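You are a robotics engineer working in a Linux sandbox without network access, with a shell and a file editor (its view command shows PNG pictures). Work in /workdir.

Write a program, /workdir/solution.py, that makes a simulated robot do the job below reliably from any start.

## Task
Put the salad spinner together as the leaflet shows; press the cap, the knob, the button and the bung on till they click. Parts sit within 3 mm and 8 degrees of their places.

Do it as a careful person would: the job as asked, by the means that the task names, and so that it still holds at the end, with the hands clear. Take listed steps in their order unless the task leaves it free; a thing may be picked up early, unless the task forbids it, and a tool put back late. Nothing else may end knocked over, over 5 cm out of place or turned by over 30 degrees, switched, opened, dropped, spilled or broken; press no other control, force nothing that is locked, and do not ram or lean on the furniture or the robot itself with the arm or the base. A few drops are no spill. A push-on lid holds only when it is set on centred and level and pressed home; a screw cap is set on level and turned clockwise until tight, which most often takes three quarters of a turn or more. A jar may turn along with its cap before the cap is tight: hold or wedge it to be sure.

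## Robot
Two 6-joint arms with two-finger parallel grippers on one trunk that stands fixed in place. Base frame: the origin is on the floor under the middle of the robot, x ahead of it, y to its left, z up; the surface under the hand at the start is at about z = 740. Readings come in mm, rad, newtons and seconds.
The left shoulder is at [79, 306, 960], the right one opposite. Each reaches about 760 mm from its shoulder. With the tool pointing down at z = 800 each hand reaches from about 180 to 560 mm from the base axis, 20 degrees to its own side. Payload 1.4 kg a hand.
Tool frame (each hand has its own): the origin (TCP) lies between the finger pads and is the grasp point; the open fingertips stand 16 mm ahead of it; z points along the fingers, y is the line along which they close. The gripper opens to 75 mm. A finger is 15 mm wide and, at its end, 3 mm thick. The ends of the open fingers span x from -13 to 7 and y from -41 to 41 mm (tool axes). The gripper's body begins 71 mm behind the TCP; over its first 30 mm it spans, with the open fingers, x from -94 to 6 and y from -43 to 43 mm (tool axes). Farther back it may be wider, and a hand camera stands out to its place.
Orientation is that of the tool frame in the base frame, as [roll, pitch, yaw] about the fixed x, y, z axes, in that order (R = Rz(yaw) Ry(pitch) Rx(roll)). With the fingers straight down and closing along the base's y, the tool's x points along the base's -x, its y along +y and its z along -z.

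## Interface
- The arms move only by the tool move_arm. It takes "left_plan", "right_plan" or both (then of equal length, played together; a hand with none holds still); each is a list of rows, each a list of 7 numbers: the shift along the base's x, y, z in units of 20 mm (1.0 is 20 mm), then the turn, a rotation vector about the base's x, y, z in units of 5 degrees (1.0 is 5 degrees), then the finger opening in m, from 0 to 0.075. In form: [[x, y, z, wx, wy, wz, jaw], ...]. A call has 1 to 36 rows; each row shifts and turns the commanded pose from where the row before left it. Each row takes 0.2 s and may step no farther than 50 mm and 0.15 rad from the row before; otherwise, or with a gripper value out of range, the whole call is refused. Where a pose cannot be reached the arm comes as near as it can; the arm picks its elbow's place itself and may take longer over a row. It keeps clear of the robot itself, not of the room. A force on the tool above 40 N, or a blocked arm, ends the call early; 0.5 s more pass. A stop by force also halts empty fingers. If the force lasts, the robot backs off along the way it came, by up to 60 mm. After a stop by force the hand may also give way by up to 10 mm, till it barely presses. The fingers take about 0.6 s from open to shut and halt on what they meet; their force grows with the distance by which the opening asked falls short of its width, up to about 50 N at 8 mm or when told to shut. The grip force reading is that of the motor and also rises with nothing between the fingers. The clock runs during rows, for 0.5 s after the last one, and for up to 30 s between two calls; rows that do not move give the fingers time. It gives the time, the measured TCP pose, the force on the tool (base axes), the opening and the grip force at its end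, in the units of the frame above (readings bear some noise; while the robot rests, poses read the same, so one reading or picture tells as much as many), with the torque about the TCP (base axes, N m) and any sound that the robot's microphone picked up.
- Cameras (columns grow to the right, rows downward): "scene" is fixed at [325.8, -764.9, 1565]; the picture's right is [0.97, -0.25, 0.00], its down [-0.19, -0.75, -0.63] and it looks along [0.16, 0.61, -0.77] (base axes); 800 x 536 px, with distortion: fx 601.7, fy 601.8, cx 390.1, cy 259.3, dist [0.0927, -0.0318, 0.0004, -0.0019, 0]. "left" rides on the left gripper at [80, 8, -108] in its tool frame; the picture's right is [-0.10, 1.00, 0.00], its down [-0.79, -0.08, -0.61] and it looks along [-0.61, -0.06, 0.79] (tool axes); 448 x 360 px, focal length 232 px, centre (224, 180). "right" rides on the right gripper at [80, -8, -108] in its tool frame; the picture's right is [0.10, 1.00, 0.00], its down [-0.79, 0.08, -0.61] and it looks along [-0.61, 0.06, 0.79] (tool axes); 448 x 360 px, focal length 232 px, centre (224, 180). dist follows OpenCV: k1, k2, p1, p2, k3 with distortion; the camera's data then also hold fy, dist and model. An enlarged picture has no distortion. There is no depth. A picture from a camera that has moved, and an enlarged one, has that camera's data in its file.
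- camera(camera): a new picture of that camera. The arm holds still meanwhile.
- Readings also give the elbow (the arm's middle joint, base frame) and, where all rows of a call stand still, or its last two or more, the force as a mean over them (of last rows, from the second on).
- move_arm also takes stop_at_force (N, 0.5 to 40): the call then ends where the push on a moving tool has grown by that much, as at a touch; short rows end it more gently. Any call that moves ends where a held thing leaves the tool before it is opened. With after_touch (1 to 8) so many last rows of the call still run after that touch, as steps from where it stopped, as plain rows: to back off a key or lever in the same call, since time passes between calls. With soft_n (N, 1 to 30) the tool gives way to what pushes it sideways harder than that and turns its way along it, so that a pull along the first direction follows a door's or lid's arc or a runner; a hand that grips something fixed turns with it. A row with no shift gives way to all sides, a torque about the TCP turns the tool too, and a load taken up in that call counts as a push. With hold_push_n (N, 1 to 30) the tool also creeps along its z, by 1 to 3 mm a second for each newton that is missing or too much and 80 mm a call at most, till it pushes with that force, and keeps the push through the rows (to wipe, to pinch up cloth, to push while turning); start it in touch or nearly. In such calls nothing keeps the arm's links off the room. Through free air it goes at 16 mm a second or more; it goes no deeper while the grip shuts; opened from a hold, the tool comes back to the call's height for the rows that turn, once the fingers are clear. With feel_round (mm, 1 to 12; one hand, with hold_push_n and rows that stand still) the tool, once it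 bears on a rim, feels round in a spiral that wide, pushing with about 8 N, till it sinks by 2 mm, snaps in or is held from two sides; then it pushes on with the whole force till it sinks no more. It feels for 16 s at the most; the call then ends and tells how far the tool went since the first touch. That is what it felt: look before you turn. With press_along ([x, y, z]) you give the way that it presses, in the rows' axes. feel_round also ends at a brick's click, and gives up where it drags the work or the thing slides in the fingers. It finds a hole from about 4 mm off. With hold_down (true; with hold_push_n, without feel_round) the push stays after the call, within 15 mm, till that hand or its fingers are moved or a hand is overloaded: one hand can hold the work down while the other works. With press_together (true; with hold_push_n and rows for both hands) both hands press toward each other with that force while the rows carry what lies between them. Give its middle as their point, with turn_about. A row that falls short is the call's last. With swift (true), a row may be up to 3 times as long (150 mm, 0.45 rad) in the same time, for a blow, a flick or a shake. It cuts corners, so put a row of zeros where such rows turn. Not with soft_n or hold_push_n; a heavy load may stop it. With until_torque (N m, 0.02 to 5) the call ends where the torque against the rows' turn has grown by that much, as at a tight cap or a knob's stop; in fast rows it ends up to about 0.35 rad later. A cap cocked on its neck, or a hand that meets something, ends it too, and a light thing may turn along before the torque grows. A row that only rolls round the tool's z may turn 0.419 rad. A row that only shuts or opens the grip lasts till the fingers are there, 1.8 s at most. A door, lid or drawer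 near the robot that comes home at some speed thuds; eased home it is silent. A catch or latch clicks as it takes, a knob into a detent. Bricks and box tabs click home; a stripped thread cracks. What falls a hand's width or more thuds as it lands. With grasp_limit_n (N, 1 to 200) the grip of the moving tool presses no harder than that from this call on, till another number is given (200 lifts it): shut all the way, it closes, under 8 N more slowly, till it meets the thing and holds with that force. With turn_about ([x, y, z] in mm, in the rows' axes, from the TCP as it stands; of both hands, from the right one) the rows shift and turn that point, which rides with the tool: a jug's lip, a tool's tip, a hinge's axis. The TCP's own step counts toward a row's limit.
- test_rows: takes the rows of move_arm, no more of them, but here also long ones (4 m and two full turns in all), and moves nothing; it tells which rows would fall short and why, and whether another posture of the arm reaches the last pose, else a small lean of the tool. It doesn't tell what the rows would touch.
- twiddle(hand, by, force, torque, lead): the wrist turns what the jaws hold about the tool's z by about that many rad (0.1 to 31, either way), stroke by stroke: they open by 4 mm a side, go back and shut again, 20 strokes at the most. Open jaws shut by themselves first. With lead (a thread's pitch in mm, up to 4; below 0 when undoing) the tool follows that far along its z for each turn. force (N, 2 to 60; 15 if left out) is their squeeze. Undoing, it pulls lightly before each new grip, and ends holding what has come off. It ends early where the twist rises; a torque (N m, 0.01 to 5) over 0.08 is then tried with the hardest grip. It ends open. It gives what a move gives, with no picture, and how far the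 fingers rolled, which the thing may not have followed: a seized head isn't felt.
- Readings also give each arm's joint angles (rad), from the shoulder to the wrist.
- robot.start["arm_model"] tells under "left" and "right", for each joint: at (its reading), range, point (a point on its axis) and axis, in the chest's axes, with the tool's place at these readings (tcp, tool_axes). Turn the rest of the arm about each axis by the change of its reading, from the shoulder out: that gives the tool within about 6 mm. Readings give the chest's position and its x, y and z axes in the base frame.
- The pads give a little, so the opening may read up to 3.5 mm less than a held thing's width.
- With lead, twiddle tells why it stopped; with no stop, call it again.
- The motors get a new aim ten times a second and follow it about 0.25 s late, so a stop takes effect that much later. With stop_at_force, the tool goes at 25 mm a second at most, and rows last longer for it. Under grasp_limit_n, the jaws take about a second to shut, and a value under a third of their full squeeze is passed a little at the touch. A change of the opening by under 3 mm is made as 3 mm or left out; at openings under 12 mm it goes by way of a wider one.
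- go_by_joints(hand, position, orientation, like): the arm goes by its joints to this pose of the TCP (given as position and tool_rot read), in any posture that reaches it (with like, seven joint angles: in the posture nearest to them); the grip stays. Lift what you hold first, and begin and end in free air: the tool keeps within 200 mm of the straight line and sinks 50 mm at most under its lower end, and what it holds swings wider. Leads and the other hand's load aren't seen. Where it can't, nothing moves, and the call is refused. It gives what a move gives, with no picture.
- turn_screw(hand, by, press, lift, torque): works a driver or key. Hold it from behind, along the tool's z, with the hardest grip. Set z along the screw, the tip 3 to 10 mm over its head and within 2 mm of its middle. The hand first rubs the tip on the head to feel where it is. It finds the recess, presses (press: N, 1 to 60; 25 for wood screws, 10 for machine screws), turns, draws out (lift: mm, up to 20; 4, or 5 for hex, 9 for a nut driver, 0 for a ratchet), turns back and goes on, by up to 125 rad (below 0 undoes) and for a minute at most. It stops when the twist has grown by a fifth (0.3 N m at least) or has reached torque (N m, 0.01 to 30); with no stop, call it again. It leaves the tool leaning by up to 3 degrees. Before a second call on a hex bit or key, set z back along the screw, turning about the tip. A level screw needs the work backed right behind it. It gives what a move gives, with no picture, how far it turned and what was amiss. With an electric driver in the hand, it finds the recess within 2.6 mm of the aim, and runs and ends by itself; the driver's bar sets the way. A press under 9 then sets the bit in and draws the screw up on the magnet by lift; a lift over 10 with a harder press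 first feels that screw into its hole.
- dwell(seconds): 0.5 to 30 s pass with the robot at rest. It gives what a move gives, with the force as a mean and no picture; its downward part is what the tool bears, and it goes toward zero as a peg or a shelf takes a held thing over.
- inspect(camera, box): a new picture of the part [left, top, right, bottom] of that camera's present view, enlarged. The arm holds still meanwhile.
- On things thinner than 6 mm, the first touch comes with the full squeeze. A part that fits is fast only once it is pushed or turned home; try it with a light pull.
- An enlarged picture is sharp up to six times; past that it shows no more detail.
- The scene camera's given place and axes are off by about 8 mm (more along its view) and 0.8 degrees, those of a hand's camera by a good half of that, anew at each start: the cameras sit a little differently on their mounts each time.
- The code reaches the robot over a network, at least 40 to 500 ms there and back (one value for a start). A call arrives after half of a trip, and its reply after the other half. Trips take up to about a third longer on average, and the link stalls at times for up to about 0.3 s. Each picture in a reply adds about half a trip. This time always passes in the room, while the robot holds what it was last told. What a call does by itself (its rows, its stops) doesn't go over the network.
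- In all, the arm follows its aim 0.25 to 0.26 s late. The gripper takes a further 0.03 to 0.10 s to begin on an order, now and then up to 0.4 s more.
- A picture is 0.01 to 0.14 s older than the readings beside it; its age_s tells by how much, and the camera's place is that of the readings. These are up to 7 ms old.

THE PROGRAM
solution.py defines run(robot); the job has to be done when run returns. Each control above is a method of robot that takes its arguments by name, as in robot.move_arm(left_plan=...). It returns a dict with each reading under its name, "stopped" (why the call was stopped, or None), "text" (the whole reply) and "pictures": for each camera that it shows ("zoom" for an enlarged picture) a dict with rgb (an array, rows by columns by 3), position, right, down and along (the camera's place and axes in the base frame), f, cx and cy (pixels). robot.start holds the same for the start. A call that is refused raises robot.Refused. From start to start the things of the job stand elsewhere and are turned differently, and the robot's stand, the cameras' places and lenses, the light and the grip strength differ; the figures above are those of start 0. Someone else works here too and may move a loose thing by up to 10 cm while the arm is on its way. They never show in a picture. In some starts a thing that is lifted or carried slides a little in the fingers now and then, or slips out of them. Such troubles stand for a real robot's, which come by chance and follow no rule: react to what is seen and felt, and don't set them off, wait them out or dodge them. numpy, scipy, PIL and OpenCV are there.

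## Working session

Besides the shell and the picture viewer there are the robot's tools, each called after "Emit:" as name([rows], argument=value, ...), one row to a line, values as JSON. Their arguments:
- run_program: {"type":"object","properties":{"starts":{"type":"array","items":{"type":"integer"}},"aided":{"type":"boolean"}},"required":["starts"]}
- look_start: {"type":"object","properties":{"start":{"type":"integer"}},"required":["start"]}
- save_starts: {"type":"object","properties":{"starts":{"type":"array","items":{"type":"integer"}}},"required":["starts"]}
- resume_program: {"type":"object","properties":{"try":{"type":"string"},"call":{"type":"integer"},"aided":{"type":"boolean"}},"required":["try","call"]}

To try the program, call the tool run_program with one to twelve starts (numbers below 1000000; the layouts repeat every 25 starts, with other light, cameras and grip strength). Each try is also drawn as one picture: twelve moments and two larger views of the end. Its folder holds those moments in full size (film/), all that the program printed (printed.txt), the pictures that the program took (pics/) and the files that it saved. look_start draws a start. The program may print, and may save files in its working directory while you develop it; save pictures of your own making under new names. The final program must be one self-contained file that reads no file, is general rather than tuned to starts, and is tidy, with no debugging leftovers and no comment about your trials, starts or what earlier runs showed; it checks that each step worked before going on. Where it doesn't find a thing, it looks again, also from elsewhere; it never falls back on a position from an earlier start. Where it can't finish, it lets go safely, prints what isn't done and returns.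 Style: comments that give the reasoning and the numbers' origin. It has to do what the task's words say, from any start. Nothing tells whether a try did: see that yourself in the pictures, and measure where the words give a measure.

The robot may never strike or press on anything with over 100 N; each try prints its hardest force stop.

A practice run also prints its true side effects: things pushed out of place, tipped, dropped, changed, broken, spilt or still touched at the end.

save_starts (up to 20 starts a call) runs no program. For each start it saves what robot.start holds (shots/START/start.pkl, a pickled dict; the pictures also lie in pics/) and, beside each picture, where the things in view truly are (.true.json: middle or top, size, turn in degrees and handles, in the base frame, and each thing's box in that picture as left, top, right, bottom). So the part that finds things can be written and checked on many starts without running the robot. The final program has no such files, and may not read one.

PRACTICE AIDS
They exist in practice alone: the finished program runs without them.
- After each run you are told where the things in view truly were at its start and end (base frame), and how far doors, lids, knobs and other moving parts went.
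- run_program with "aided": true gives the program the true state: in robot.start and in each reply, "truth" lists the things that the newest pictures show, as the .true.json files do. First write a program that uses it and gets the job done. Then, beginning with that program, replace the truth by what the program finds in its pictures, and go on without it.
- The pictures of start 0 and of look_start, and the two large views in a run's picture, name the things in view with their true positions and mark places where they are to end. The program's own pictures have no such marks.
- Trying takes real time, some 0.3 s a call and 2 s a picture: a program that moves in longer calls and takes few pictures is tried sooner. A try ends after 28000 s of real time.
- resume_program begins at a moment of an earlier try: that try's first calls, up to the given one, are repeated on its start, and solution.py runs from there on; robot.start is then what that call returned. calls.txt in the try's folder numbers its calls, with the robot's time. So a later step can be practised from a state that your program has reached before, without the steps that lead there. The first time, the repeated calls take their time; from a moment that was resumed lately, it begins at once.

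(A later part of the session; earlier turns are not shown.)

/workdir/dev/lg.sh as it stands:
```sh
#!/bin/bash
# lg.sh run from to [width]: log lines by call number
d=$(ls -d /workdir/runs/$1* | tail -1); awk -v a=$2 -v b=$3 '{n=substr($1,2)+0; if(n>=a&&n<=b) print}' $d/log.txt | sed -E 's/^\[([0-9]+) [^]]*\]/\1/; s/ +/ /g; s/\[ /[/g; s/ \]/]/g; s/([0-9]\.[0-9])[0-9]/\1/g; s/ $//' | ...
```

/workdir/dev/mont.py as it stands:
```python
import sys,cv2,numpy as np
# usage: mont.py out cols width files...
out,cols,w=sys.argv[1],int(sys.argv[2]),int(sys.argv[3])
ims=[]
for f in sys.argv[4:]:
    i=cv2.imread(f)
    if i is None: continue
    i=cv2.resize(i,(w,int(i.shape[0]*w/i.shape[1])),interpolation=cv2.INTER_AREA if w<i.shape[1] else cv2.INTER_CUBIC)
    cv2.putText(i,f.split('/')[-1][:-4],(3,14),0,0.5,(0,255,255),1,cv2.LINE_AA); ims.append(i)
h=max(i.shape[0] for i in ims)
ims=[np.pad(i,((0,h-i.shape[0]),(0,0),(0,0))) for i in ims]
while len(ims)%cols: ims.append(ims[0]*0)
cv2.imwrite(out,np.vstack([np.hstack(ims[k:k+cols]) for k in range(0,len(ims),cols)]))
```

```bash
cd /workdir && dev/lg.sh 032_start132 844 852 150; v=runs/032_start132/v; ls $v | grep -E "^08(4[6-9]|5).*jpg"; dev/lg.sh 032_start130 236 341 130 | grep -v "not visible" | grep -v "fit .* lid"
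```

```text
844 move l 3 [0.5 -0.5 22.9] -> [407.2 -25.1 893.6] F [-1.6 0.8 -0.5] w 20.5 0.0
846 fit left px5.2 lid m0.8 n122 s2.9 ok d [0.3 0.1 0.8] [-0.4 -0.3 -0.1]
846 fit left px4.8 bung m0.8 n250 s0.3 ok d [-0.1 0.1 0.5] [-0.3 -0.3 0.0]
846 fit scene px4.2 lid m0.9 n17 s2.2 LOOSEALL(m0.5 s1) d [-3.8 0.8 -0.1] [-0.0 -0.1 0.1]
846 fit scene bung not visible
846 fit left px5.3 lid m0.3 n100 s3.5 BAD d [0.3 -0.3 1.2] [0.3 -0.6 2.4]
846 fit left px4.9 bung m0.8 n248 s1.1 ok d [3.3 -0.5 0.3] [-0.1 0.0 2.5]
846 fit scene px4.2 lid m0.5 n34 s0.1 ok d [-0.0 0.0 0.0] [-0. -0.0 0.0]
846 fit scene bung not visible
846 seen at [0.0 0.0 0.3] slant 0.2 doubt 0.3
846 spent {'test_rows': (65, 66), 'move_arm': (432, 1116), 'camera': (89, 55), 'inspect': (260, 191)} cpu 132
846 truth [([410.0, -28.0, 858.0], 1, [846.0, 869.0])] []
848 move l 12 [-119.6 211.1 106.3] -> [284.8 188.2 999.2] F [1. -0.7 1.6] w 74.9 0.1
849 fit left px0.7 wheel m0.7 n69 s4.1 LOOSEALL(m0.5 s18) d [7.3 3.2 2.1] [-0.1 0.7 0.6]
849 fit left plate not visible
849 fit left px0.6 bowl m0.9 n41 s2.7 ok d [2.6 -1.0 1.5] [-0.0 -0.1 0.2]
849 fit left basket not visible
850 fit scene px0.7 wheel m0.7 n77 s5.0 LOOSEALL(m0.7 s12) d [7.1 -3.1 0.3] [-0.5 1.4 1.4]
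850 fit scene px0.7 lid m0.7 n308 s1.9 ok d [1.8 1.2 0.4] [0.0 0.2 -0.2]
850 fit scene plate not visible
850 fit scene basket not visible
850 fit scene bowl not visible
852 fit scene px2.4 lid m0.7 n919 s0.1 ok d [0.1 0.2 -0.2] [0.4 -0.1 0.0]
852 fit scene bowl not visible
852 fit scene px2.5 wheel m0.7 n328 s3.2 ok d [0.5 0.7 1.0] [0.5 -0.4 1.3]
852 fit scene px2.5 cap m0.9 n85 s1.1 ok d [-1.2 -0.1 -0.0] [0.3 -0.8 0.3]
852 fit scene px2.5 knob m0.1 n116 s1.4 BAD d [6.0 -5.2 0.0] [0.1 0.2 13.8]
852 fit scene px2.5 button m0.9 n109 s0.4 LOOSEALL(m0.5 s16) d [-6.1 -0.6 0.] [0.1 0.4 4.5]
852 fit scene px2.4 bung m0.8 n153 s0.4 ok d [0.6 0.3 0.3] [-0.6 -0.4 0.2]
852 fit left px1.4 lid m0.8 n461 s5.6 ok d [-1.5 -0.0 -3.4] [0.2 0.3 0.]
852 fit left px1.3 bowl m0.9 n43 s2.3 ok d [-1.3 -0.3 -0.1] [-0.0 -0.1 -0.3]
852 fit left px1.4 wheel m0.8 n138 s3.4 ok d [0.5 0.3 -1.6] [-0.1 -1.1 1.1]
852 fit left px1.5 cap m0.8 n51 s0.1 ok d [0.0 -0.0 -0.2] [-0.0 -0.1 0.1]
852 fit left px1.5 knob m0.2 n75 s0.9 BAD d [0.5 -0.5 0.4] [-0.0 0.2 1.3]
852 fit left px1.6 button m0.9 n68 s0.1 ok d [-0.0 -0.0 -0.3] [0.1 0.2 0.0]
852 fit left px1.2 bung m0.9 n41 s0.1 ok d [0.0 -0.0 -0.2] [-0.0 -0.2 -0.0]
852 fit scene px2.4 lid m0.7 n927 s1.0 ok d [0.0 0.2 0.7] [-0.0 -0.2 -0.0]
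852 fit scene bowl not visible
852 fit scene px2.5 wheel m0.8 n327 s2.7 ok d [0.7 -0.2 -0.0] [-0.1 -0.4 -0.0]
852 fit scene px2.5 cap m0.9 n84 s0.2 ok d [-0.1 0.0 0.0] [0.2 0.0 -0.8]
852 fit scene px2.5 knob m0.1 n110 s0.9 BAD d [0.1 -0.6 -0.0] [0.5 -0.3 0.7]
852 fit scene px2.5 button m0.9 n108 s0.3 ok d [-0.0 0.1 0.0] [-0.0 0.0 -0.]
852 fit scene px2.4 bung m0.8 n147 s0.1 ok d [-0.0 0.0 0.0] [-0.3 -0.2 -0.0]
852 fit left px1.4 lid m0.8 n446 s0.1 ok d [0.1 -0.1 -0.0] [0.0 0.1 -0.0]
852 fit left px1.3 bowl m0.9 n42 s0.5 ok d [-0.3 0.0 0.1] [0.0 -0.1 0.0]
852 fit left px1.4 wheel m0.8 n135 s0.2 ok d [0.0 0.0 -0.0] [-0.0 -0.3 0.0]
852 fit left px1.5 cap m0.8 n50 s0.0 ok d [-0.0 -0.0 -0.0] [-0.0 -0.0 0.0]
852 fit left px1.5 knob m0.2 n66 s1.2 BAD d [-0.9 0.8 -0.3] [-0.1 -0.1 -2.0]
852 fit left px1.6 button m0.9 n68 s0.0 ok d [0.0 0.0 0.] [0.0 0.1 -0.0]
852 fit left px1.2 bung m0.9 n41 s0.0 ok d [0.0 -0.0 -0.1] [-0.0 -0.1 0.0]
852 END wheel True [0.2 0.1 0.4]
852 END cap True [0.1 -0.0 0.0]
852 END knob False [0. -0. 0.]
852 END button True [0.0 -0.1 0.3]
852 END bung True [0.0 -0.0 0.3]
852 END lid tilt 0.3419153011186504 [0.9 -1.3 0.5]
0846s.jpg
0849l.jpg
0850s.jpg
0851s.jpg
0852l.jpg
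236 seen at [1.0 -0.3 62.0] slant 0.6 doubt 1.0
238 move l 29 [403.9 -413.8 -11.7] -> [489.8 149.5 991.3] F [5. -0.1 -0.2] w 74.6 0.1
239 fit left px0.8 plate m0.7 n50 s0.5 ok d [0.3 -0.3 0.8] [0. -0.2 -0.0]
239 fit left px0.7 bowl m0.7 n64 s2.0 ok d [-1.3 -1.2 0.1] [0.0 0.0 -0.3]
242 fit left px1.2 plate m0.8 n71 s0.4 ok d [0.1 0.3 0.1] [-0.1 -0.1 0.9]
242 seen at [1.1 -0.9 61.1] slant 0.6 doubt 0.6
243 move r 3 [-2.8 -2.7 -2.6] -> [386.9 69.1 921.6] F [1.2 0.6 -1.4] w 4.1 52.0
243 steer 61.0 at [-0.2 -1.0 60.8] slant 0.5 doubt 0.6
246 fit right px1.3 plate m0.1 n9 s0.6 BAD d [0.2 -0.3 -0.0] [0.0 -0.0 -1.2]
246 fit left px1.2 plate m0.8 n70 s0.4 ok d [0.1 0.3 -0.0] [0.0 -0.1 0.1]
246 seen at [0.3 -1.1 60.5] slant 0.6 doubt 0.5
247 move r 2 [-0.4 1.6 -0.4] -> [386.2 69.7 921.2] F [0.4 -0.5 -2.2] w 4.1 51.6
247 steer 60.5 at [-0.7 -0.6 60.6] slant 0.5 doubt 0.5
248 move r 2 [0.9 0.8 -0.1] -> [386.2 69.7 921.2] F [0.6 -0.5 -1.6] w 4.1 51.8
248 steer 60.5 at [-0.7 -0.6 60.6] slant 0.5 doubt 0.5
249 move r 2 [0.9 0.8 -0.1] -> [386.2 69.7 921.2] F [1.2 0. -1.1] w 4.1 52.5
249 steer 60.5 at [-0.7 -0.6 60.6] slant 0.5 doubt 0.5
250 move r 3 [4.3 4.8 -0.9] -> [386.1 69.7 921.2] F [1.1 -0.7 -1.] w 4.1 51.7 right hand out of reach, approached as far as the ar
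250 steer 58.6 at [-0.9 -0.6 60.6] slant 0.5 doubt 0.5
251 move r 2 [1.0 0.8 -2.0] -> [386.1 69.7 921.1] F [0.6 -0.3 -2.3] w 3.9 52.2
251 steer 58.6 at [-0.9 -0.6 60.5] slant 0.5 doubt 0.5
252 move r 2 [1.0 0.8 -2.0] -> [386.1 69.7 921.1] F [0.8 -0.6 -1.1] w 3.9 51.8
252 steer 58.5 at [-0.9 -0.6 60.5] slant 0.5 doubt 0.5
253 move r 2 [1.0 0.8 -1.3] -> [386.1 69.7 921.1] F [-0.1 0.1 -1.1] w 3.9 51.5
253 steer 59.2 at [-0.9 -0.6 60.5] slant 0.5 doubt 0.5
254 move r 2 [1.0 0.8 -1.0] -> [386.1 69.7 921.1] F [-0.9 -0.4 -1.8] w 3.9 52.3
254 steer 59.5 at [-0.9 -0.6 60.5] slant 0.5 doubt 0.5
255 move r 2 [1.0 0.8 -1.0] -> [386.1 69.7 921.1] F [0.5 -0.6 -0.7] w 3.9 51.6
255 steer 59.5 at [-0.9 -0.6 60.5] slant 0.5 doubt 0.5
256 move r 2 [1.0 0.8 -1.0] -> [386. 69.7 921.1] F [-0.1 0.6 -1.1] w 3.9 52.1
256 steer 59.5 at [-1. -0.6 60.5] slant 0.5 doubt 0.5
257 move r 2 [1.1 0.8 -1.0] -> [386. 69.7 921.1] F [0.4 0. -1.3] w 3.9 51.6
257 steer 59.5 at [-1. -0.6 60.5] slant 0.5 doubt 0.5
258 move r 3 [-1.9 -2.7 0.3] -> [384.7 67.2 922.9] F [-3.5 -3.7 -2.8] w 3.9 52.0
258 steer 61.9 at [-2.7 -3.4 62.7] slant 1.8 doubt 1.1
259 move r 3 [2.1 5.5 4.4] -> [385.4 69.2 923.1] F [3.9 3.8 -0.8] w 3.9 51.6
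259 steer 64.3 at [-1.6 -1.2 62.7] slant 0.8 doubt 0.7
260 move r 3 [-1.0 -2. -3.6] -> [386.7 69.9 925.] F [-3. -3.3 -1.8] w 3.9 52.5
260 steer 61.7 at [-1.0 0.1 64.5] slant 0.8 doubt 0.7
261 move r 3 [4.3 2.5 -1.1] -> [386.5 69.4 924.2] F [-1.7 -2.7 -2.8] w 3.9 52.8
261 steer 62.5 at [-1.2 -0.3 63.7] slant 0.8 doubt 0.7
262 move r 2 [1.5 0.6 -1.8] -> [386.5 69.5 924.2] F [-2.3 -2.5 -2.] w 3.9 51.9
262 steer 61.7 at [-1.2 -0.3 63.7] slant 0.8 doubt 0.7
263 move r 2 [1.3 0.5 -2.0] -> [386.5 69.5 924.2] F [-2. -2.2 -1.5] w 3.9 51.5
263 steer 61.7 at [-1.2 -0.3 63.7] slant 0.8 doubt 0.7
264 move r 2 [1.3 0.5 -2.0] -> [386.6 69.6 924.2] F [-1.6 -1.5 -2.3] w 3.9 52.4
264 steer 61.7 at [-1.1 -0.2 63.7] slant 0.8 doubt 0.7
265 move r 2 [1.3 0.4 -2.0] -> [386.6 69.6 924.2] F [-2. -2.4 -1.] w 3.9 51.9
265 steer 61.7 at [-1.1 -0.2 63.7] slant 0.8 doubt 0.7
266 move r 2 [1.3 0.4 -2.0] -> [386.6 69.6 924.1] F [-2.4 -2.1 -1.9] w 3.9 52.2
266 steer 61.7 at [-1.1 -0.2 63.6] slant 0.8 doubt 0.7
267 move r 2 [1.2 0.4 -2.0] -> [386.6 69.6 924.1] F [-1.4 -2. -1.6] w 3.9 52.4
267 steer 61.6 at [-1.1 -0.2 63.6] slant 0.8 doubt 0.7
270 fit left px1.2 plate m0.8 n70 s0.2 ok d [0.3 0.4 -0.1] [-0.0 -0.0 0.0]
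270 seen at [-0.6 -0.9 63.5] slant 0.8 doubt 0.7
270 ENTRY FAILED
271 move r 15 [-25.6 -20.5 30.1] -> [363. 52.6 952.] F [4.5 2.7 -0.3] w 3.9 51.7
272 move r 13 [23.6 19.7 -21.6] -> [386.1 72.6 933.7] F [-3.3 -4.3 -2.4] w 3.9 51.9
272 steer 71.6 at [-2.2 1.9 73.5] slant 0.8 doubt 1.1
273 move r 7 [4.9 1.6 -10.9] -> [387.4 72.8 929.3] F [1.8 1.2 -0.9] w 3.9 51.9 right hand out of reach, approached as far as the a
273 steer 62.8 at [-0.9 2.2 69.2] slant 0.8 doubt 1.0
274 move r 4 [1.1 -1.7 -4.6] -> [388. 71.2 925.7] F [1.7 3.7 -1.2] w 3.9 52.0
274 steer 62.8 at [-0.3 0.4 65.7] slant 1.0 doubt 1.0
275 move r 2 [0.4 -0.1 -2.9] -> [388. 71.2 925.7] F [2. 3. -0.4] w 3.9 51.9 right hand out of reach, approached as far as the arm 
275 steer 62.8 at [-0.3 0.4 65.7] slant 1.0 doubt 1.0
276 move r 9 [-5.6 -0.7 15.7] -> [388. 71.1 925.7] F [1.6 1.4 -0.4] w 4.1 52.4 right hand out of reach, approached as far as the a
279 fit left px1.2 plate m0.8 n70 s0.0 ok d [-0.1 -0.0 -0.0] [0.0 0.0 0.0]
279 seen at [-0.4 1.0 64.4] slant 1.1 doubt 0.7
280 move r 3 [3.6 1.3 2.7] -> [390.5 72.2 926.8] F [3.5 3.5 -0.7] w 3.9 51.7
280 steer 64.4 at [3.5 3.1 66.2] slant 0.9 doubt 1.2
281 move r 4 [-2.8 -0.8 -2.4] -> [388.8 70.9 923.6] F [3.6 4.2 -1.] w 3.9 52.1
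281 steer 62.8 at [2.3 1.6 63.0] slant 1.3 doubt 0.9
284 fit left px1.2 plate m0.8 n67 s0.1 ok d [0.1 0.0 -0.0] [0.0 -0.0 -0.0]
284 seen at [2.6 1.4 62.0] slant 1.2 doubt 0.8
287 fit left px1.2 plate m0.8 n67 s0.0 ok d [0.0 -0.0 -0.0] [-0.0 -0.0 0.0]
287 seen at [2.5 1.3 62.0] slant 1.3 doubt 0.7
288 move r 3 [-6.6 -1.9 -3.6] -> [385.8 71.9 925.6] F [-3.2 -3.8 -2.1] w 3.9 52.0
288 steer 61.0 at [-0.7 2.4 64.0] slant 0.7 doubt 0.7
291 fit left px1.2 plate m0.8 n73 s0.1 ok d [-0.0 0.0 -0.1] [0.0 0.0 0.]
291 seen at [-0.6 2.5 64.0] slant 0.7 doubt 0.6
292 move r 4 [3.8 0.5 -0.8] -> [385.6 69.9 921.] F [3.1 4.4 1.1] w 3.9 52.3
292 steer 60.5 at [-1.2 1.2 59.9] slant 0.7 doubt 0.6
293 move r 3 [-1.7 -4.2 0.2] -> [386.7 68.5 921.7] F [-0.5 -0.4 -1.7] w 3.9 52.3
293 steer 60.5 at [-0.2 -0.0 60.4] slant 0.9 doubt 0.6
294 move r 3 [2.9 3.4 -3.8] -> [386.9 68.6 920.2] F [-1.8 -0.6 -1.] w 3.9 52.2
294 steer 58.4 at [0.2 0.1 58.9] slant 0.9 doubt 0.6
295 move r 2 [-0.1 0.0 -2.] -> [386.5 68.4 916.9] F [1.3 1.5 -0.2] w 3.9 51.9
295 steer 56.9 at [-0.0 -0.1 55.6] slant 0.9 doubt 0.6
296 move r 2 [0.2 0.4 -3.0] -> [386.4 68.5 914.4] F [2.1 1.2 0.1] w 3.9 51.7
296 steer 53.6 at [-0.1 -0.2 53.1] slant 0.9 doubt 0.6
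297 move r 9 [-1.3 0.9 -20.4] -> [385.3 69.9 895.8] F [0.7 0.6 -0.3] w 3.9 51.9
297 steer 34.1 at [0.0 0.8 35.5] slant 1.0 doubt 0.9
298 move r 9 [1.0 -1.5 -20.7] -> [385.5 69.3 874.8] F [0.4 0.1 -0.3] w 3.9 51.7
298 steer 15.5 at [0.2 -0.0 15.2] slant 0.4 doubt 1.0
299 move r 3 [-0.0 0.3 -3.9] -> [386. 69.8 871.5] F [0.3 -0.1 -0.8] w 3.9 51.9
299 steer 11.8 at [0.7 0.5 11.9] slant 0.4 doubt 1.0
302 seen at [1.9 -0.4 11.6] slant 0.4 doubt 0.8
305 seen at [1.8 -0.6 11.2] slant 0.3 doubt 0.8
306 move r 3 [-1.6 1.1 0.9] -> [385.6 71.3 871.9] F [1.4 0.8 -0.8] w 3.9 51.7
306 steer 10.0 at [1.2 1.0 12.5] slant 0.5 doubt 0.8
309 seen at [1.4 0.8 12.1] slant 0.5 doubt 0.7
310 move r 2 [-1.4 -0.6 -2.0] -> [383.1 69.4 865.6] F [3.6 3. -1.] w 3.9 51.9
310 steer 9.5 at [-1.2 -1.0 6.3] slant 0.3 doubt 0.8
311 move r 4 [-1.7 -2.4 -0.3] -> [383.6 69.2 865.8] F [-1.3 -1.3 -3.2] w 3.9 52.4
311 steer 9.5 at [-1.0 -0.8 6.5] slant 0.3 doubt 0.8
312 move r 2 [1.0 0.9 2.8] -> [384.9 71.5 871.] F [-2.7 -2.6 -2.6] w 3.9 51.8
312 steer 9.5 at [0.6 1.1 11.7] slant 0.5 doubt 0.8
313 move r 4 [2.3 2.4 1.3] -> [385.7 70.5 872.2] F [0.5 1.4 -0.1] w 3.9 51.8
313 steer 9.8 at [0.4 0.9 12.9] slant 0.4 doubt 0.8
314 move r 2 [-0.4 -0.8 -1.6] -> [385.4 69.7 869.8] F [1.9 1.3 -0.6] w 3.9 51.8
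314 steer 11.2 at [0.0 0.1 10.6] slant 0.4 doubt 0.8
315 move r 3 [-0.3 -0.4 -4.7] -> [384.5 69.5 865.7] F [1.4 2.2 -0.5] w 3.9 51.8
315 steer 8.7 at [-0.4 -0.4 6.5] slant 0.4 doubt 0.9
316 move r 2 [1.1 1.2 -2.4] -> [385.4 70.3 864.1] F [-1.9 -2.1 -1.1] w 3.9 51.8
316 steer 4.6 at [0.3 0.5 4.9] slant 0.5 doubt 0.9
317 move r 2 [-0.8 -1.0 -2.8] -> [384.4 69.6 861.3] F [2.3 3.1 4.6] w 3.9 52.2
317 steer 3.0 at [-0.4 -0.4 2.2] slant 0.4 doubt 0.9
318 move r 2 [0.5 0.5 -2.1] -> [384.6 69.2 860.8] F [0.4 -0.1 5.] w 3.9 51.4
318 steer 0.3 at [-0.4 -0.6 1.7] slant 0.4 doubt 0.9
319 move r 2 [0.8 1.0 -0.8] -> [384.7 69.9 860.6] F [-3. -4.6 4.4] w 3.9 52.3
319 steer 0.3 at [-0.1 -0.2 1.5] slant 0.3 doubt 0.9
320 move r 2 [0.1 0.2 -1.2] -> [385.1 69.6 860.2] F [-3.6 -4.6 4.6] w 3.9 51.7
320 steer 0.3 at [-0.1 -0.1 1.1] slant 0.3 doubt 0.9
321 move r 2 [0.1 0.1 -0.8] -> [385.1 69.9 860.2] F [-0.5 -1.9 6.4] w 3.9 51.8
321 steer 0.3 at [0.0 0.0 1.1] slant 0.3 doubt 0.9
322 move r 2 [-0.2 -0.2 -1.1] -> [385.1 69.9 859.8] F [0.9 0.5 10.1] w 3.9 52.3
322 steer 0.3 at [0.0 0.0 0.7] slant 0.3 doubt 0.9
323 move r 4 [-2.2 -2.6 6.7] -> [385.6 70.8 862.4] F [-1.7 -3.1 -1.6] w 3.9 51.7
326 seen at [0.5 0.9 2.5] slant 0.2 doubt 1.2
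326 CAUGHT
327 move r 3 [-0.0 -0.3 6.6] -> [385.5 71. 865.7] F [-0.8 -1.4 -2.1] w 3.9 52.0
327 steer 8.5 at [0.2 0.7 5.9] slant 0.2 doubt 1.3
328 move r 3 [2.7 2.8 0.6] -> [386. 71.1 865.] F [2.8 1.9 -1.4] w 3.9 51.8
328 steer 6.0 at [0.7 1.0 5.2] slant 0.4 doubt 1.3
329 move r 3 [-0.2 -0.4 -5.4] -> [385.8 70.6 861.8] F [2.3 2.6 0.] w 3.9 51.9
329 steer 0.3 at [0.5 0.7 2.0] slant 0.5 doubt 1.3
330 move r 2 [-0.4 -0.6 -1.4] -> [385.7 70.5 861.8] F [2.6 3.2 2.1] w 3.9 52.6
330 steer 0.3 at [0.4 0.7 2.0] slant 0.7 doubt 1.3
331 move r 2 [-0.4 -0.6 -1.4] -> [385.8 70.2 861.4] F [3.1 3.7 4.1] w 3.9 52.1
331 steer 0.3 at [0.4 0.6 1.6] slant 0.9 doubt 1.3
332 move r 2 [-0.3 -0.5 -1.0] -> [385.9 70.6 860.7] F [2. 2.9 5.8] w 3.9 51.9
332 steer 0.3 at [0.6 0.9 0.9] slant 1.0 doubt 1.3
333 move r 3 [-2.6 -3.0 2.2] -> [385.6 70.1 861.6] F [2. 2.8 -0.6] w 3.9 52.1
336 seen at [0.4 0.5 1.4] slant 0.3 doubt 1.6
337 move r 2 [0. 0. 0.] -> [386.2 69.2 861.5] F [-2. -1.9 -0.8] w 12.9 0.2
338 move r 10 [-0.7 -0.2 73.1] -> [386.5 68.9 932.7] F [0.4 0.6 -2.5] w 12.9 0.0
341 seen at [0. 0.0 1.1] slant 0.2 doubt 0.3
341 spent {'test_rows': (36, 25), 'move_arm': (151, 321), 'camera': (73, 64), 'inspect': (81, 96)} cpu 66
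341 truth [([412.0, 33.0, 846.0], 0, [833.0, 860.0])] [([411.0, 33.0, 790.0], 0, [740.0, 840.0])]
341 ===== sun right from [590. -104. 758.] t0 lean 30>30 w 18.8 drop 2.0 cost 0.9/0.9
```

```bash
cd /workdir && dev/lg.sh 032_start130 250 250 900 | head -3; dev/lg.sh 032_start130 275 276 900 | grep move; echo; grep -h "out of reach" runs/0[23][0-9]_*/log.txt | sed -E 's/.*out of reach/out of reach/; s/[0-9.]+/N/g' | cut -c1-330 | sort | uniq -c | sort -rn | head; for d in runs/028* runs/032*; do echo $d $(grep -c "out of reach" $d/log.txt); done
```

```text
250 move r 3 [4.3 4.8 -0.9] -> [386.1 69.7 921.2] F [1.1 -0.7 -1.] w 4.1 51.7 right hand out of reach, approached as far as the arm can: row 1 (row 1: the arm would meet the other arm; short by 4.0 mm and 0.07 rad)
250 steer 58.6 at [-0.9 -0.6 60.6] slant 0.5 doubt 0.5
275 move r 2 [0.4 -0.1 -2.9] -> [388. 71.2 925.7] F [2. 3. -0.4] w 3.9 51.9 right hand out of reach, approached as far as the arm can: row 1 (row 1: the arm would meet the other arm; short by 3.0 mm and 0.0 rad)
276 move r 9 [-5.6 -0.7 15.7] -> [388. 71.1 925.7] F [1.6 1.4 -0.4] w 4.1 52.4 right hand out of reach, approached as far as the arm can: row 2 (row 2: the arm would meet the other arm; short by 3.0 mm and 0.07 rad)

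      5 out of reach, approached as far as the arm can: row N (row N: the arm would meet the other arm; short by N mm and N rad)
      2 out of reach, approached as far as the arm can: row N (row N: the arm can't take that pose from this posture; short by N mm and N rad)
      2 out of reach, approached as far as the arm can: row N (row N: joint N at its end (N is at the shoulder); short by N mm and N rad)
      2 out of reach
runs/028_start100 0
runs/028_start101 0
runs/028_start104 0
runs/028_start106 0
runs/028_start111 0
runs/028_start114 0
runs/028_start117 0
runs/028_start124 0
runs/032_start127 1
runs/032_start130 4
runs/032_start132 1
runs/032_start134 0
runs/032_start137 0
runs/032_start138 0
```

```bash
cd /workdir && dev/lg.sh 032_start132 597 845 140 | grep -E "truth|=====|wheel m0.[0-5]|LOOSE|move . [0-9]{2}" | cut -c1-140 | head -70; v=runs/032_start132/v; python3 dev/mont.py tmp/m.png 3 600 $(ls $v/06[5-7]*s.jpg | tail -1) $(ls $v/07[0-2]*s.jpg | tail -1) $(ls $v/07[6-8]*s.jpg | head -1) $(ls $v/07[6-9]*s.jpg | tail -1) $v/0851s.jpg $v/0852l.jpg
```

```text
597 ===== knob left from [646. 76. 751.] t84 lean 37>59 w 22.8 drop 0.0 cost 4.8/4.8
599 move l 15 [135.8 160.3 -111.4] -> [651.7 94.3 792.6] F [-6.6 0.2 0.9] w 32.2 0.1
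611 move l 20 [-271.5 -73.7 185.1] -> [375.7 24.7 964.8] F [2.7 -1.8 -1.2] w 21.3 50.6
671 truth [([382.0, 22.0, 894.0], 0, [869.0, 918.0])] []
671 ===== plunger left from [566. 152. 752.] t0 lean 20>20 w 12 drop 5.0 cost 1.9/1.9
673 move l 13 [221.5 106.9 -125.7] -> [569.2 157. 795.6] F [0.8 -0.2 1.2] w 31.2 0.0
690 move l 13 [-165.7 -38.5 168.3] -> [404.5 116.8 962.3] F [3.5 -2. -0.1] w 9.9 49.7
705 move r 30 [346.7 521.9 25.6] -> [426.4 -51.4 1031.8] F [1.5 1. -0.1] w 74.9 0.0
727 truth [([407.0, 118.0, 855.0], 0, [844.0, 867.0])] []
729 move r 30 [-346.2 -517.2 -25.2] -> [84.9 -566.9 1010.3] F [1. -2.6 0.5] w 74.9 0.1
731 move l 16 [-29.8 329.2 -91.0] -> [371.6 450.7 821.6] F [0.5 -0.2 1.] w 74.9 0.1
735 move l 14 [113.8 17.4 -5.1] -> [488.3 465.1 812.6] F [-4.7 -2.4 0.4] w 74.9 0.0
740 ===== button left from [400. 473. 759.] t26 lean 16>20 w 30 drop 0.0 cost 0.5/0.5
742 move l 12 [-85.9 18.3 -11.9] -> [398.7 484.3 801.6] F [0.5 -0.2 0.6] w 48.1 0.0
754 move l 21 [9.5 -354.3 164.9] -> [409.4 124.4 951.1] F [0.9 -0.3 -0.6] w 28.9 49.9
770 move r 30 [345.0 515.7 27.3] -> [426.6 -52.7 1035.8] F [2.6 0.2 2.1] w 74.9 0.0
791 truth [([407.0, 118.0, 861.0], 0, [850.0, 873.0])] [([408.0, 44.0, 790.0], 0, [740.0, 840.0])]
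791 ===== bung left from [448. 400. 760.] t0 lean 15>15 w 12.6 drop 0.0 cost 1.2/1.2
793 move r 30 [-346.7 -515.2 -27.5] -> [81.6 -565.3 1009.6] F [0.4 -2.4 1.] w 74.9 0.1
795 move l 17 [43.8 283.2 -102.6] -> [449.9 405.8 804.2] F [-0.2 -0.8 0.4] w 25.7 0.0
807 move l 22 [-37.7 -430.0 158.8] -> [409.9 -26.2 957.9] F [-2.3 1.8 -1.6] w 11.7 49.8
812 fit scene px4.2 lid m0.5 n39 s2.4 LOOSE(m0.3 s1) d [0.1 -0.7 0.2] [0.3 0.2 -0.1]
```

View /workdir/tmp/m.png

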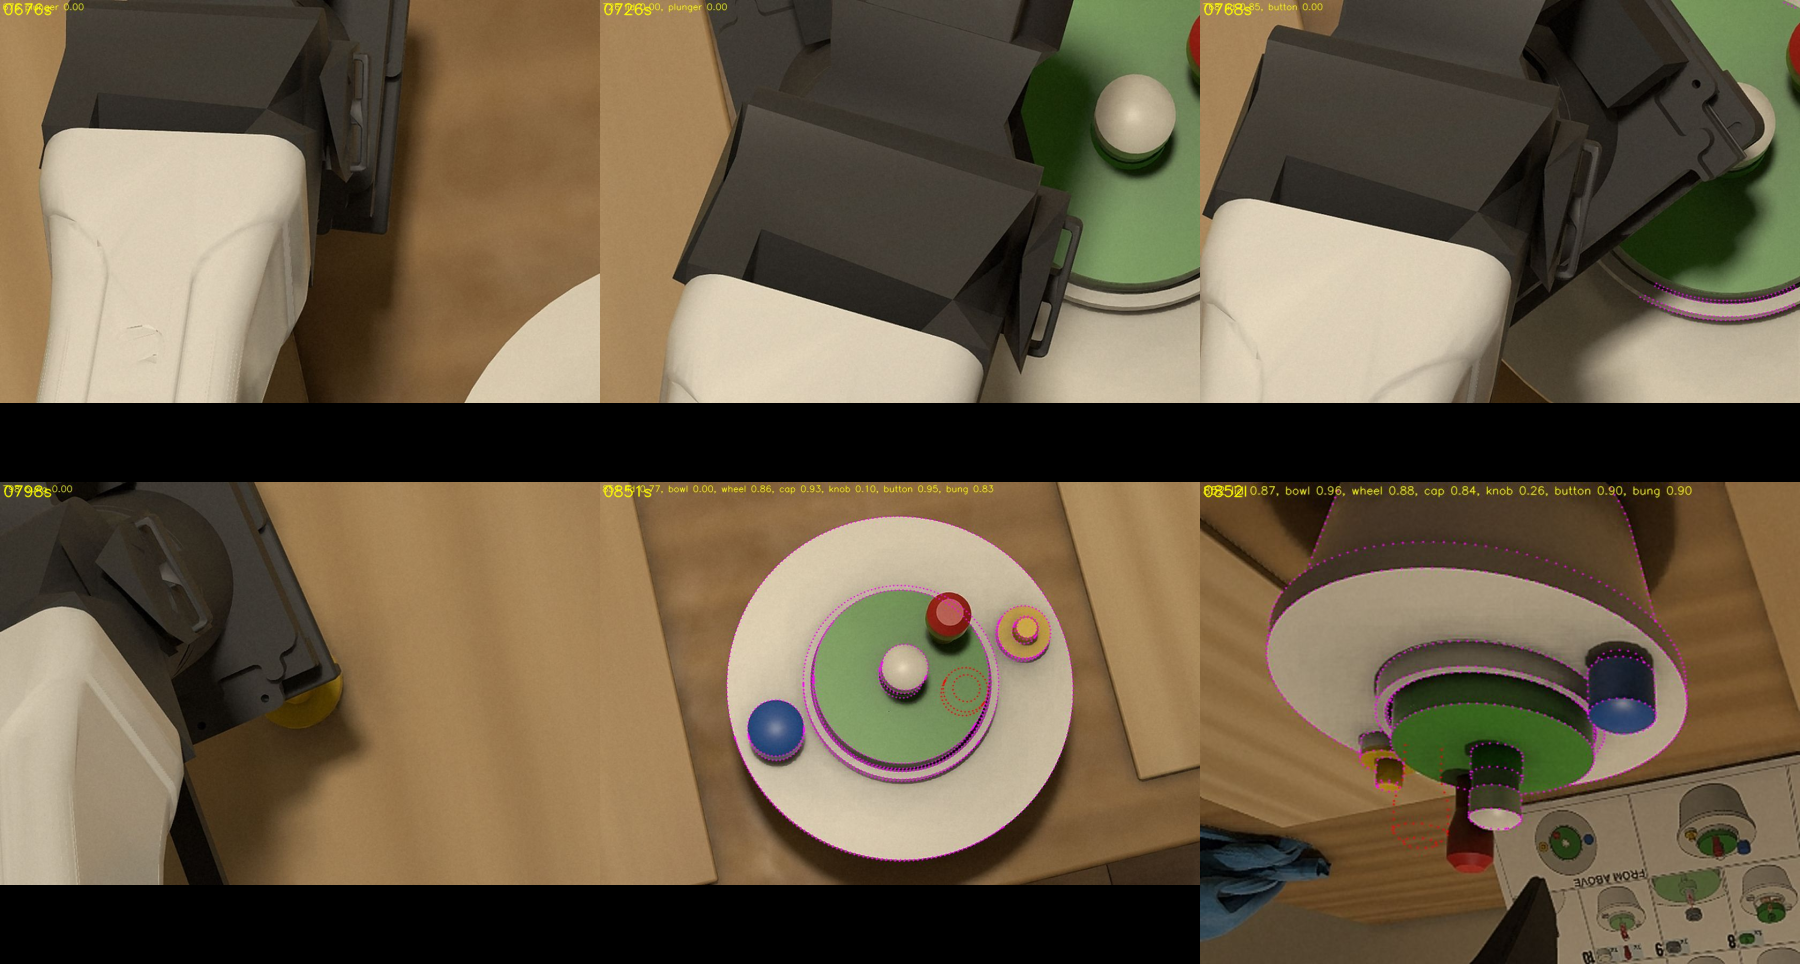

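```bash
cd /workdir && grep -n "best_spins" src/*.py; sed -n '/^def best_spins/,/^$/p' src/70_finding.py; sed -n '/^class Turned/,/^def lathe/p' src/20_shapes.py; sed -n '1,/^def check_work/p' src/75_searching.py
```

```text
src/70_finding.py:101:def best_spins(view, shape, T):
src/70_finding.py:136:                tried = best_spins(view, self.shape, self.judge(tried[0])[2])
src/75_searching.py:143:                    part.local = inverse(part.parent.pose) @ best_spins(view, part.shape, part.pose)[0]
def best_spins(view, shape, T):
    """The three turns of T about its axis that lay the shape's edges on most contrast."""
    def contrast(T):
        M = inverse(view.camera.pose) @ T
        points = put(M, shape.edges(inverse(M)[:3, 3], 3)[0])
        u = np.int32(view.pixels(points[view.shows(points)]) + 0.5)
        return view.contrast[u[:, 1], u[:, 0]].sum() / len(points)
    return sorted(T @ SPINS, key=contrast)[:-4:-1]

class Turned:
    """Solids of revolution about upright axes, each (x, y, profile).

    A profile lists (radius, height) from the bottom, up the outside and over the top.
    The circles at the radius `teeth` are those of a gear's jagged rim; grip widths show that
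    it bears 1.9 mm farther in."""

    def __init__(self, *solids, teeth=None):
        bands, creases, cloud = [], [], []
        for x, y, profile in solids:
            p = np.array(profile, float)
            run = np.diff(p, axis=0)
            normals = unit(run[:, ::-1] * [1, -1])
            bands += [(x, y, *a, *b, *n) for a, b, n in zip(p, p[1:], normals)]
            closed = np.allclose(p[0], p[-1])
            for i, corner in enumerate(p[:len(p) - closed]):
                a, b = normals[i - 1 if i or closed else 0], normals[min(i, len(normals) - 1)]
                bend = np.arctan2(a[0] * b[1] - a[1] * b[0], a @ b)
                if not closed and i in (0, len(p) - 1):
                    bend = np.pi / 2  # an open end meets another solid
                if corner[0] > 0:
                    creases.append((x, y, *corner, *a, *b, bend))
        self.bands, self.creases, self.teeth = np.array(bands), np.array(creases), teeth
        for x, y, r0, z0, r1, z1, _, _ in bands:
            gap = np.clip(max(r0, r1) / 7, 3, 9)
            for share in np.linspace(0, 1, int(np.hypot(r1 - r0, z1 - z0) / gap) + 2):
                r = min(r0 + share * (r1 - r0), teeth - 1.9 if teeth else np.inf)
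                a = np.linspace(0, 2 * np.pi, int(2 * np.pi * r / gap) + 1, endpoint=False)
                cloud += zip(x + r * np.cos(a), y + r * np.sin(a), 0 * a + z0 + share * (z1 - z0))
        # The outward-facing bands' hulls together make the silhouette.
        ring = about(2, np.arange(0, 360, 15) * DEG)[:, :3, 0]
        self.hulls = [np.r_[r0 * ring + (x, y, z0), r1 * ring + (x, y, z1)]
                      for x, y, r0, z0, r1, z1, outward, _ in bands if outward > 0.05]
        self.cloud = np.unique(np.round(cloud, 2), axis=0)
        self.radius, self.height = norm(self.cloud[:, :2]).max(), self.cloud[:, 2].max()
        self.middle = UP * self.height / 2
        self.size = np.hypot(teeth or self.radius, self.height / 2)
        self.flip = pose(2 * self.middle) @ about(0, np.pi)
        self.large = self.radius > 20

    def top(self, points):
        """The height of the upper surface over or under each point, leaving out pins and sockets."""
        _, _, r0, z0, r1, z1, _, _ = self.bands[(self.bands[:, 7] > 0.05) & (self.bands[:, 2] > 15)].T
        share = (norm(points[:, None, :2]) - r0) / (r1 - r0)
        heights = z0 + np.clip(share, 0, 1) * (z1 - z0)
        return np.where((share >= 0) & ((share <= 1) | (r1 < 15)), heights, -np.inf).max(1)

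    def blocks(self, points, eye):
        """Which of the lines from the points to the eye run through the shape."""
        x0, y0, r0, z0, r1, z1 = self.bands[:, :6].T
        x, y, z = points[:, :1] - x0, points[:, 1:2] - y0, points[:, 2:] - z0
        dx, dy, dz = unit(eye - points).T[..., None]
        flat = z0 == z1
        with np.errstate(all="ignore"):
            t = -z / dz
            r = np.hypot(x + t * dx, y + t * dy)
            hit = flat & (t > 0) & ((r - r0) * (r - r1) <= 0)
            slope = (r1 - r0) / np.where(flat, 1, z1 - z0)
            r = r0 + slope * z
            a, b = dx * dx + dy * dy - (slope * dz) ** 2, x * dx + y * dy - r * slope * dz
            root = np.sqrt(b * b - a * (x * x + y * y - r * r))
            for t in ((-b - root) / a, (-b + root) / a):
                share = (z + t * dz) / (z1 - z0)
                hit |= ~flat & (t > 0) & (share >= 0) & (share <= 1)
        return hit.any(1)

    def edges(self, eye, gap):
        """Points on the creases and outlines that the eye sees, their tangents, and their
        outward normals (zero where the edge is no outline)."""
        creases = self.creases
        if self.teeth and gap < 1.5:  # so fine a look would see the single teeth
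            creases = creases[creases[:, 2] != self.teeth]
        counts = np.clip(2 * np.pi * creases[:, 2] / gap, 10, 240).astype(int)
        a = np.concatenate([np.arange(n) * 2 * np.pi / n for n in counts])
        c = np.repeat(creases, counts, axis=0)
        out = np.c_[np.cos(a), np.sin(a), 0 * a]
        points = out * c[:, 2:3] + c[:, [0, 1, 3]]
        sides = out * c[:, 4:5] + UP * c[:, 5:6], out * c[:, 6:7] + UP * c[:, 7:8]
        one, other = ((side * (eye - points)).sum(1) > 0 for side in sides)
        outline = (one != other) & (c[:, 8] > 0)
        sharp = np.abs(c[:, 8]) > 32 * DEG  # a softer bend shows only as an outline
        rows = [np.c_[points, -out[:, 1], out[:, 0], 0 * a, sum(sides), outline][outline | one & other & sharp]]
        for x, y, r0, z0, r1, z1, nr, nz in self.bands[self.bands[:, 6] > 0.05]:
            grazing = (r0 - nz * (eye[2] - z0) / nr) / np.hypot(eye[0] - x, eye[1] - y)
            if abs(grazing) >= 1:
                continue
            n = int(np.clip(np.hypot(r1 - r0, z1 - z0) / gap, 1, 40))
            for a in np.arctan2(eye[1] - y, eye[0] - x) + np.arccos(grazing) * np.array([-1, 1]):
                out = np.array([np.cos(a), np.sin(a), 0])
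                run = out * (r1 - r0) + UP * (z1 - z0)
                rows.append(np.c_[out * r0 + (x, y, z0) + (np.arange(n)[:, None] + 0.5) / n * run,
                                  np.tile(np.r_[run, out * nr + UP * nz, 1], (n, 1))])
        rows = np.vstack(rows)
        rows = rows[~self.blocks(rows[:, :3] + 0.15 * rows[:, 6:9], eye)]
        return rows[:, :3], unit(rows[:, 3:6]), rows[:, 6:9] * rows[:, 9:]


class Wire:
    """Straight edges along paths of points."""

    def __init__(self, *paths):
        self.lines = [pair for path in paths for pair in itertools.pairwise(np.array(path, float))]
        self.middle = np.mean(self.lines, axis=(0, 1))
        self.size = norm(np.array(self.lines) - self.middle).max()

    def edges(self, eye, gap):
        rows = [np.r_[a + share * (b - a), unit(b - a)] for a, b in self.lines
                for share in np.linspace(0, 1, int(norm(b - a) / gap) + 3)[1:-1]]
        rows = np.array(rows)
        return rows[:, :3], rows[:, 3:], 0 * rows[:, 3:]


def lathe(*profile, teeth=None):

# ======================================================================================
# Looking round
# ======================================================================================


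def survey(bench):
    """Finds the boards and the parts, and learns on the way how the arms differ from their readings."""
    large = [part for part in bench.parts if part.shape.large]
    for arm in bench.arms:
        bench.park(arm)
    view = bench.shoot(bench.scene)
    spot(bench, view, large)
    slopes = board_slopes(bench, view)
    for arm in bench.arms:
        base = ARM_BASE[arm.side]
        near = sorted((part.middle for part in large if part.known), key=lambda middle: norm(middle - base))
        aim = np.mean(near[:2] or [(450, base[1] / 2, BOARD_Z)], axis=0)
        checks = 0
        # Four postures that between them turn every joint: (heading, lean, distance, opening).
        for heading, lean, far, opening in (0, 5, 340, 75), (45, 20, 300, 40), (-40, 10, 320, 75), (10, 42, 330, 55):
            T = leaning(bearing_of(arm.side, aim) + np.sign(base[1]) * heading * DEG, lean * DEG)
            eye = T @ arm.camera.local
            T[:3, 3] = aim - eye[:3, 3] - far * unit(eye[:3, :3] @ [0, -0.2, 1])  # just over the fingers
            T[2, 3], arm.jaw = max(T[2, 3], 910), opening  # 70 mm above the tallest part
            if np.isfinite(strain(arm, T)):
                with contextlib.suppress(Trouble):
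                    bench.travel(arm, T)
            if checks < 3:
                checks += bench.check_fingers(arm)
            view = bench.shoot(arm.camera)
            if bench.take_bearings(view):
                slopes += board_slopes(bench, view)
            spot(bench, view, large)
        bench.park(arm)
    if not search(bench, large):
        raise Trouble("not all of the large parts are to be seen")
    find_boards(bench, slopes)
    view = bench.shoot(bench.scene)
    for thing in bench.boards + large:
        bench.measure(view, thing)
    for part in large:
        settle(bench, part)
    search(bench, bench.parts)  # what is not found now may show once the large parts are gone


def search(bench, parts):
    """Looks for those of the parts that are not known; tells whether all have been found.

    The cameras first look from where they are. Then a hand takes its camera to wherever the
    table has been seen least, beginning near where a lost part was last."""
    grid = MAP[::12, ::12].reshape(-1, 3)
    grid = grid[bench.in_area(grid)]
    grid[:, 2] = bench.ground(grid + 1000 * UP) + 8
    unseen = np.ones(len(grid))
    for part in parts:
        if not part.known and part.pose[2, 3]:
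            unseen += 12 * np.exp(-0.5 * (norm(grid[:, :2] - part.middle[:2]) / 80) ** 2)
    neighbours = norm(grid[:, None] - grid) < 70

    def look(view, worth):
        spot(bench, view, parts)
        eye = view.camera.pose
        seen = view.shows(put(inverse(eye), grid), 12) & ~bench.cover(view.camera)(eye[:3, 3], grid)
        # Under half a pixel to the mm, a small part is easily missed.
        unseen[seen] *= 1 - worth * ramp(view.f / norm(grid[seen] - eye[:3, 3]), 0.25, 0.6)

    for arm in bench.arms:
        if not all(part.known for part in parts) and bench.in_area(arm.pose[:3, 3]):
            look(bench.shoot(arm.camera), 0.6)
    for turn in range(12):
        if all(part.known for part in parts):
            return True
        if turn % 6 == 0:
            for arm in bench.arms:
                bench.park(arm)
            view = bench.shoot(bench.scene)
            bench.take_bearings(view)
            look(view, 0.8)
            continue
        patch = neighbours[np.argmax(neighbours @ unseen ** 2)]
        patch &= unseen > 0.5 * unseen[patch].max()
        for arm in bench.nearest_arms(grid[patch].mean(0)):
            bench.park(bench.other(arm))
            if view := bench.bring_camera(arm, grid[patch], 70 * DEG):
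                look(view, 0.85)
                break
        unseen[patch] *= 0.5
    return all(part.known for part in parts)


def examine(bench, part):
    """Judges how a small part lies from three sides: from one, that is easily mistaken."""
    points, radius, sightings, cameras = put(part.pose, part.shape.cloud[::7]), part.shape.size + 25, [], [bench.scene]

    def sight(camera):
        part.known = False  # its own colour is to count as unexplained
        sightings.append(Sighting(bench, bench.shoot(camera, part.middle, radius), part.kind, part.middle))
        part.known = True

    for arm in bench.nearest_arms(part.middle):
        bench.park(bench.other(arm))
        for dip in 45 * DEG, 60 * DEG:
            if bench.bring_camera(arm, points, dip, part, [unit(part.middle - seen.eye[:3, 3]) for seen in sightings]):
                sight(arm.camera)
        if sightings:
            cameras.insert(0, arm.camera)
            break
    sight(bench.scene)
    sightings = [seen for seen in sightings if seen.sure]
    readings = [part.pose] + [seen.pose for seen in sightings]
    readings += [T @ part.shape.flip for T in readings[1:] if part.kind not in REVERSIBLE]
    ranks = [sum(seen.judge(T)[0] for seen in sightings) for T in readings]
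    DEV.note("EXAMINE", part.kind, *[f"t{tilt_of(T) / DEG:.0f}:{r:.1f}" for T, r in zip(readings, ranks)])  # dev
    if max(ranks) > ranks[0] + 0.15:
        part.reset(readings[np.argmax(ranks)], spread(6, 5))
    if not bench.look_at(cameras, [part], part.middle, radius):
        part.lose()
        raise Trouble(f"the {part.name} is not where it seemed to be")
    if not part.parent:
        settle(bench, part)


def check_work(bench, cameras):
```

```bash
cd /workdir && dev/lg.sh 028_start117 0 2000 140 | grep -E "=====|TROUBLE|ENTRY|CAUGHT|truth" | sed -n '/knob/,/plunger/p'
```

```text
662 ===== knob left from [684. 215. 751.] t83 lean 43>40 w 22.8 drop 0.0 cost 2.5/2.5
719 ENTRY FAILED
754 ENTRY FAILED
780 ENTRY FAILED
817 ENTRY FAILED
847 ENTRY FAILED
849 TROUBLE the knob does not go onto its place
861 ===== knob left from [684. 215. 750.] t83 lean 43>40 w 22.8 drop 0.0 cost 4.5/4.5
911 truth [([369.0, 128.0, 894.0], 0, [869.0, 918.0])] [([394.0, 147.0, 790.0], 0, [740.0, 840.0])]
911 ===== plunger left from [572. 266. 752.] t0 lean 20>20 w 12 drop 5.0 cost 1.8/1.8
```

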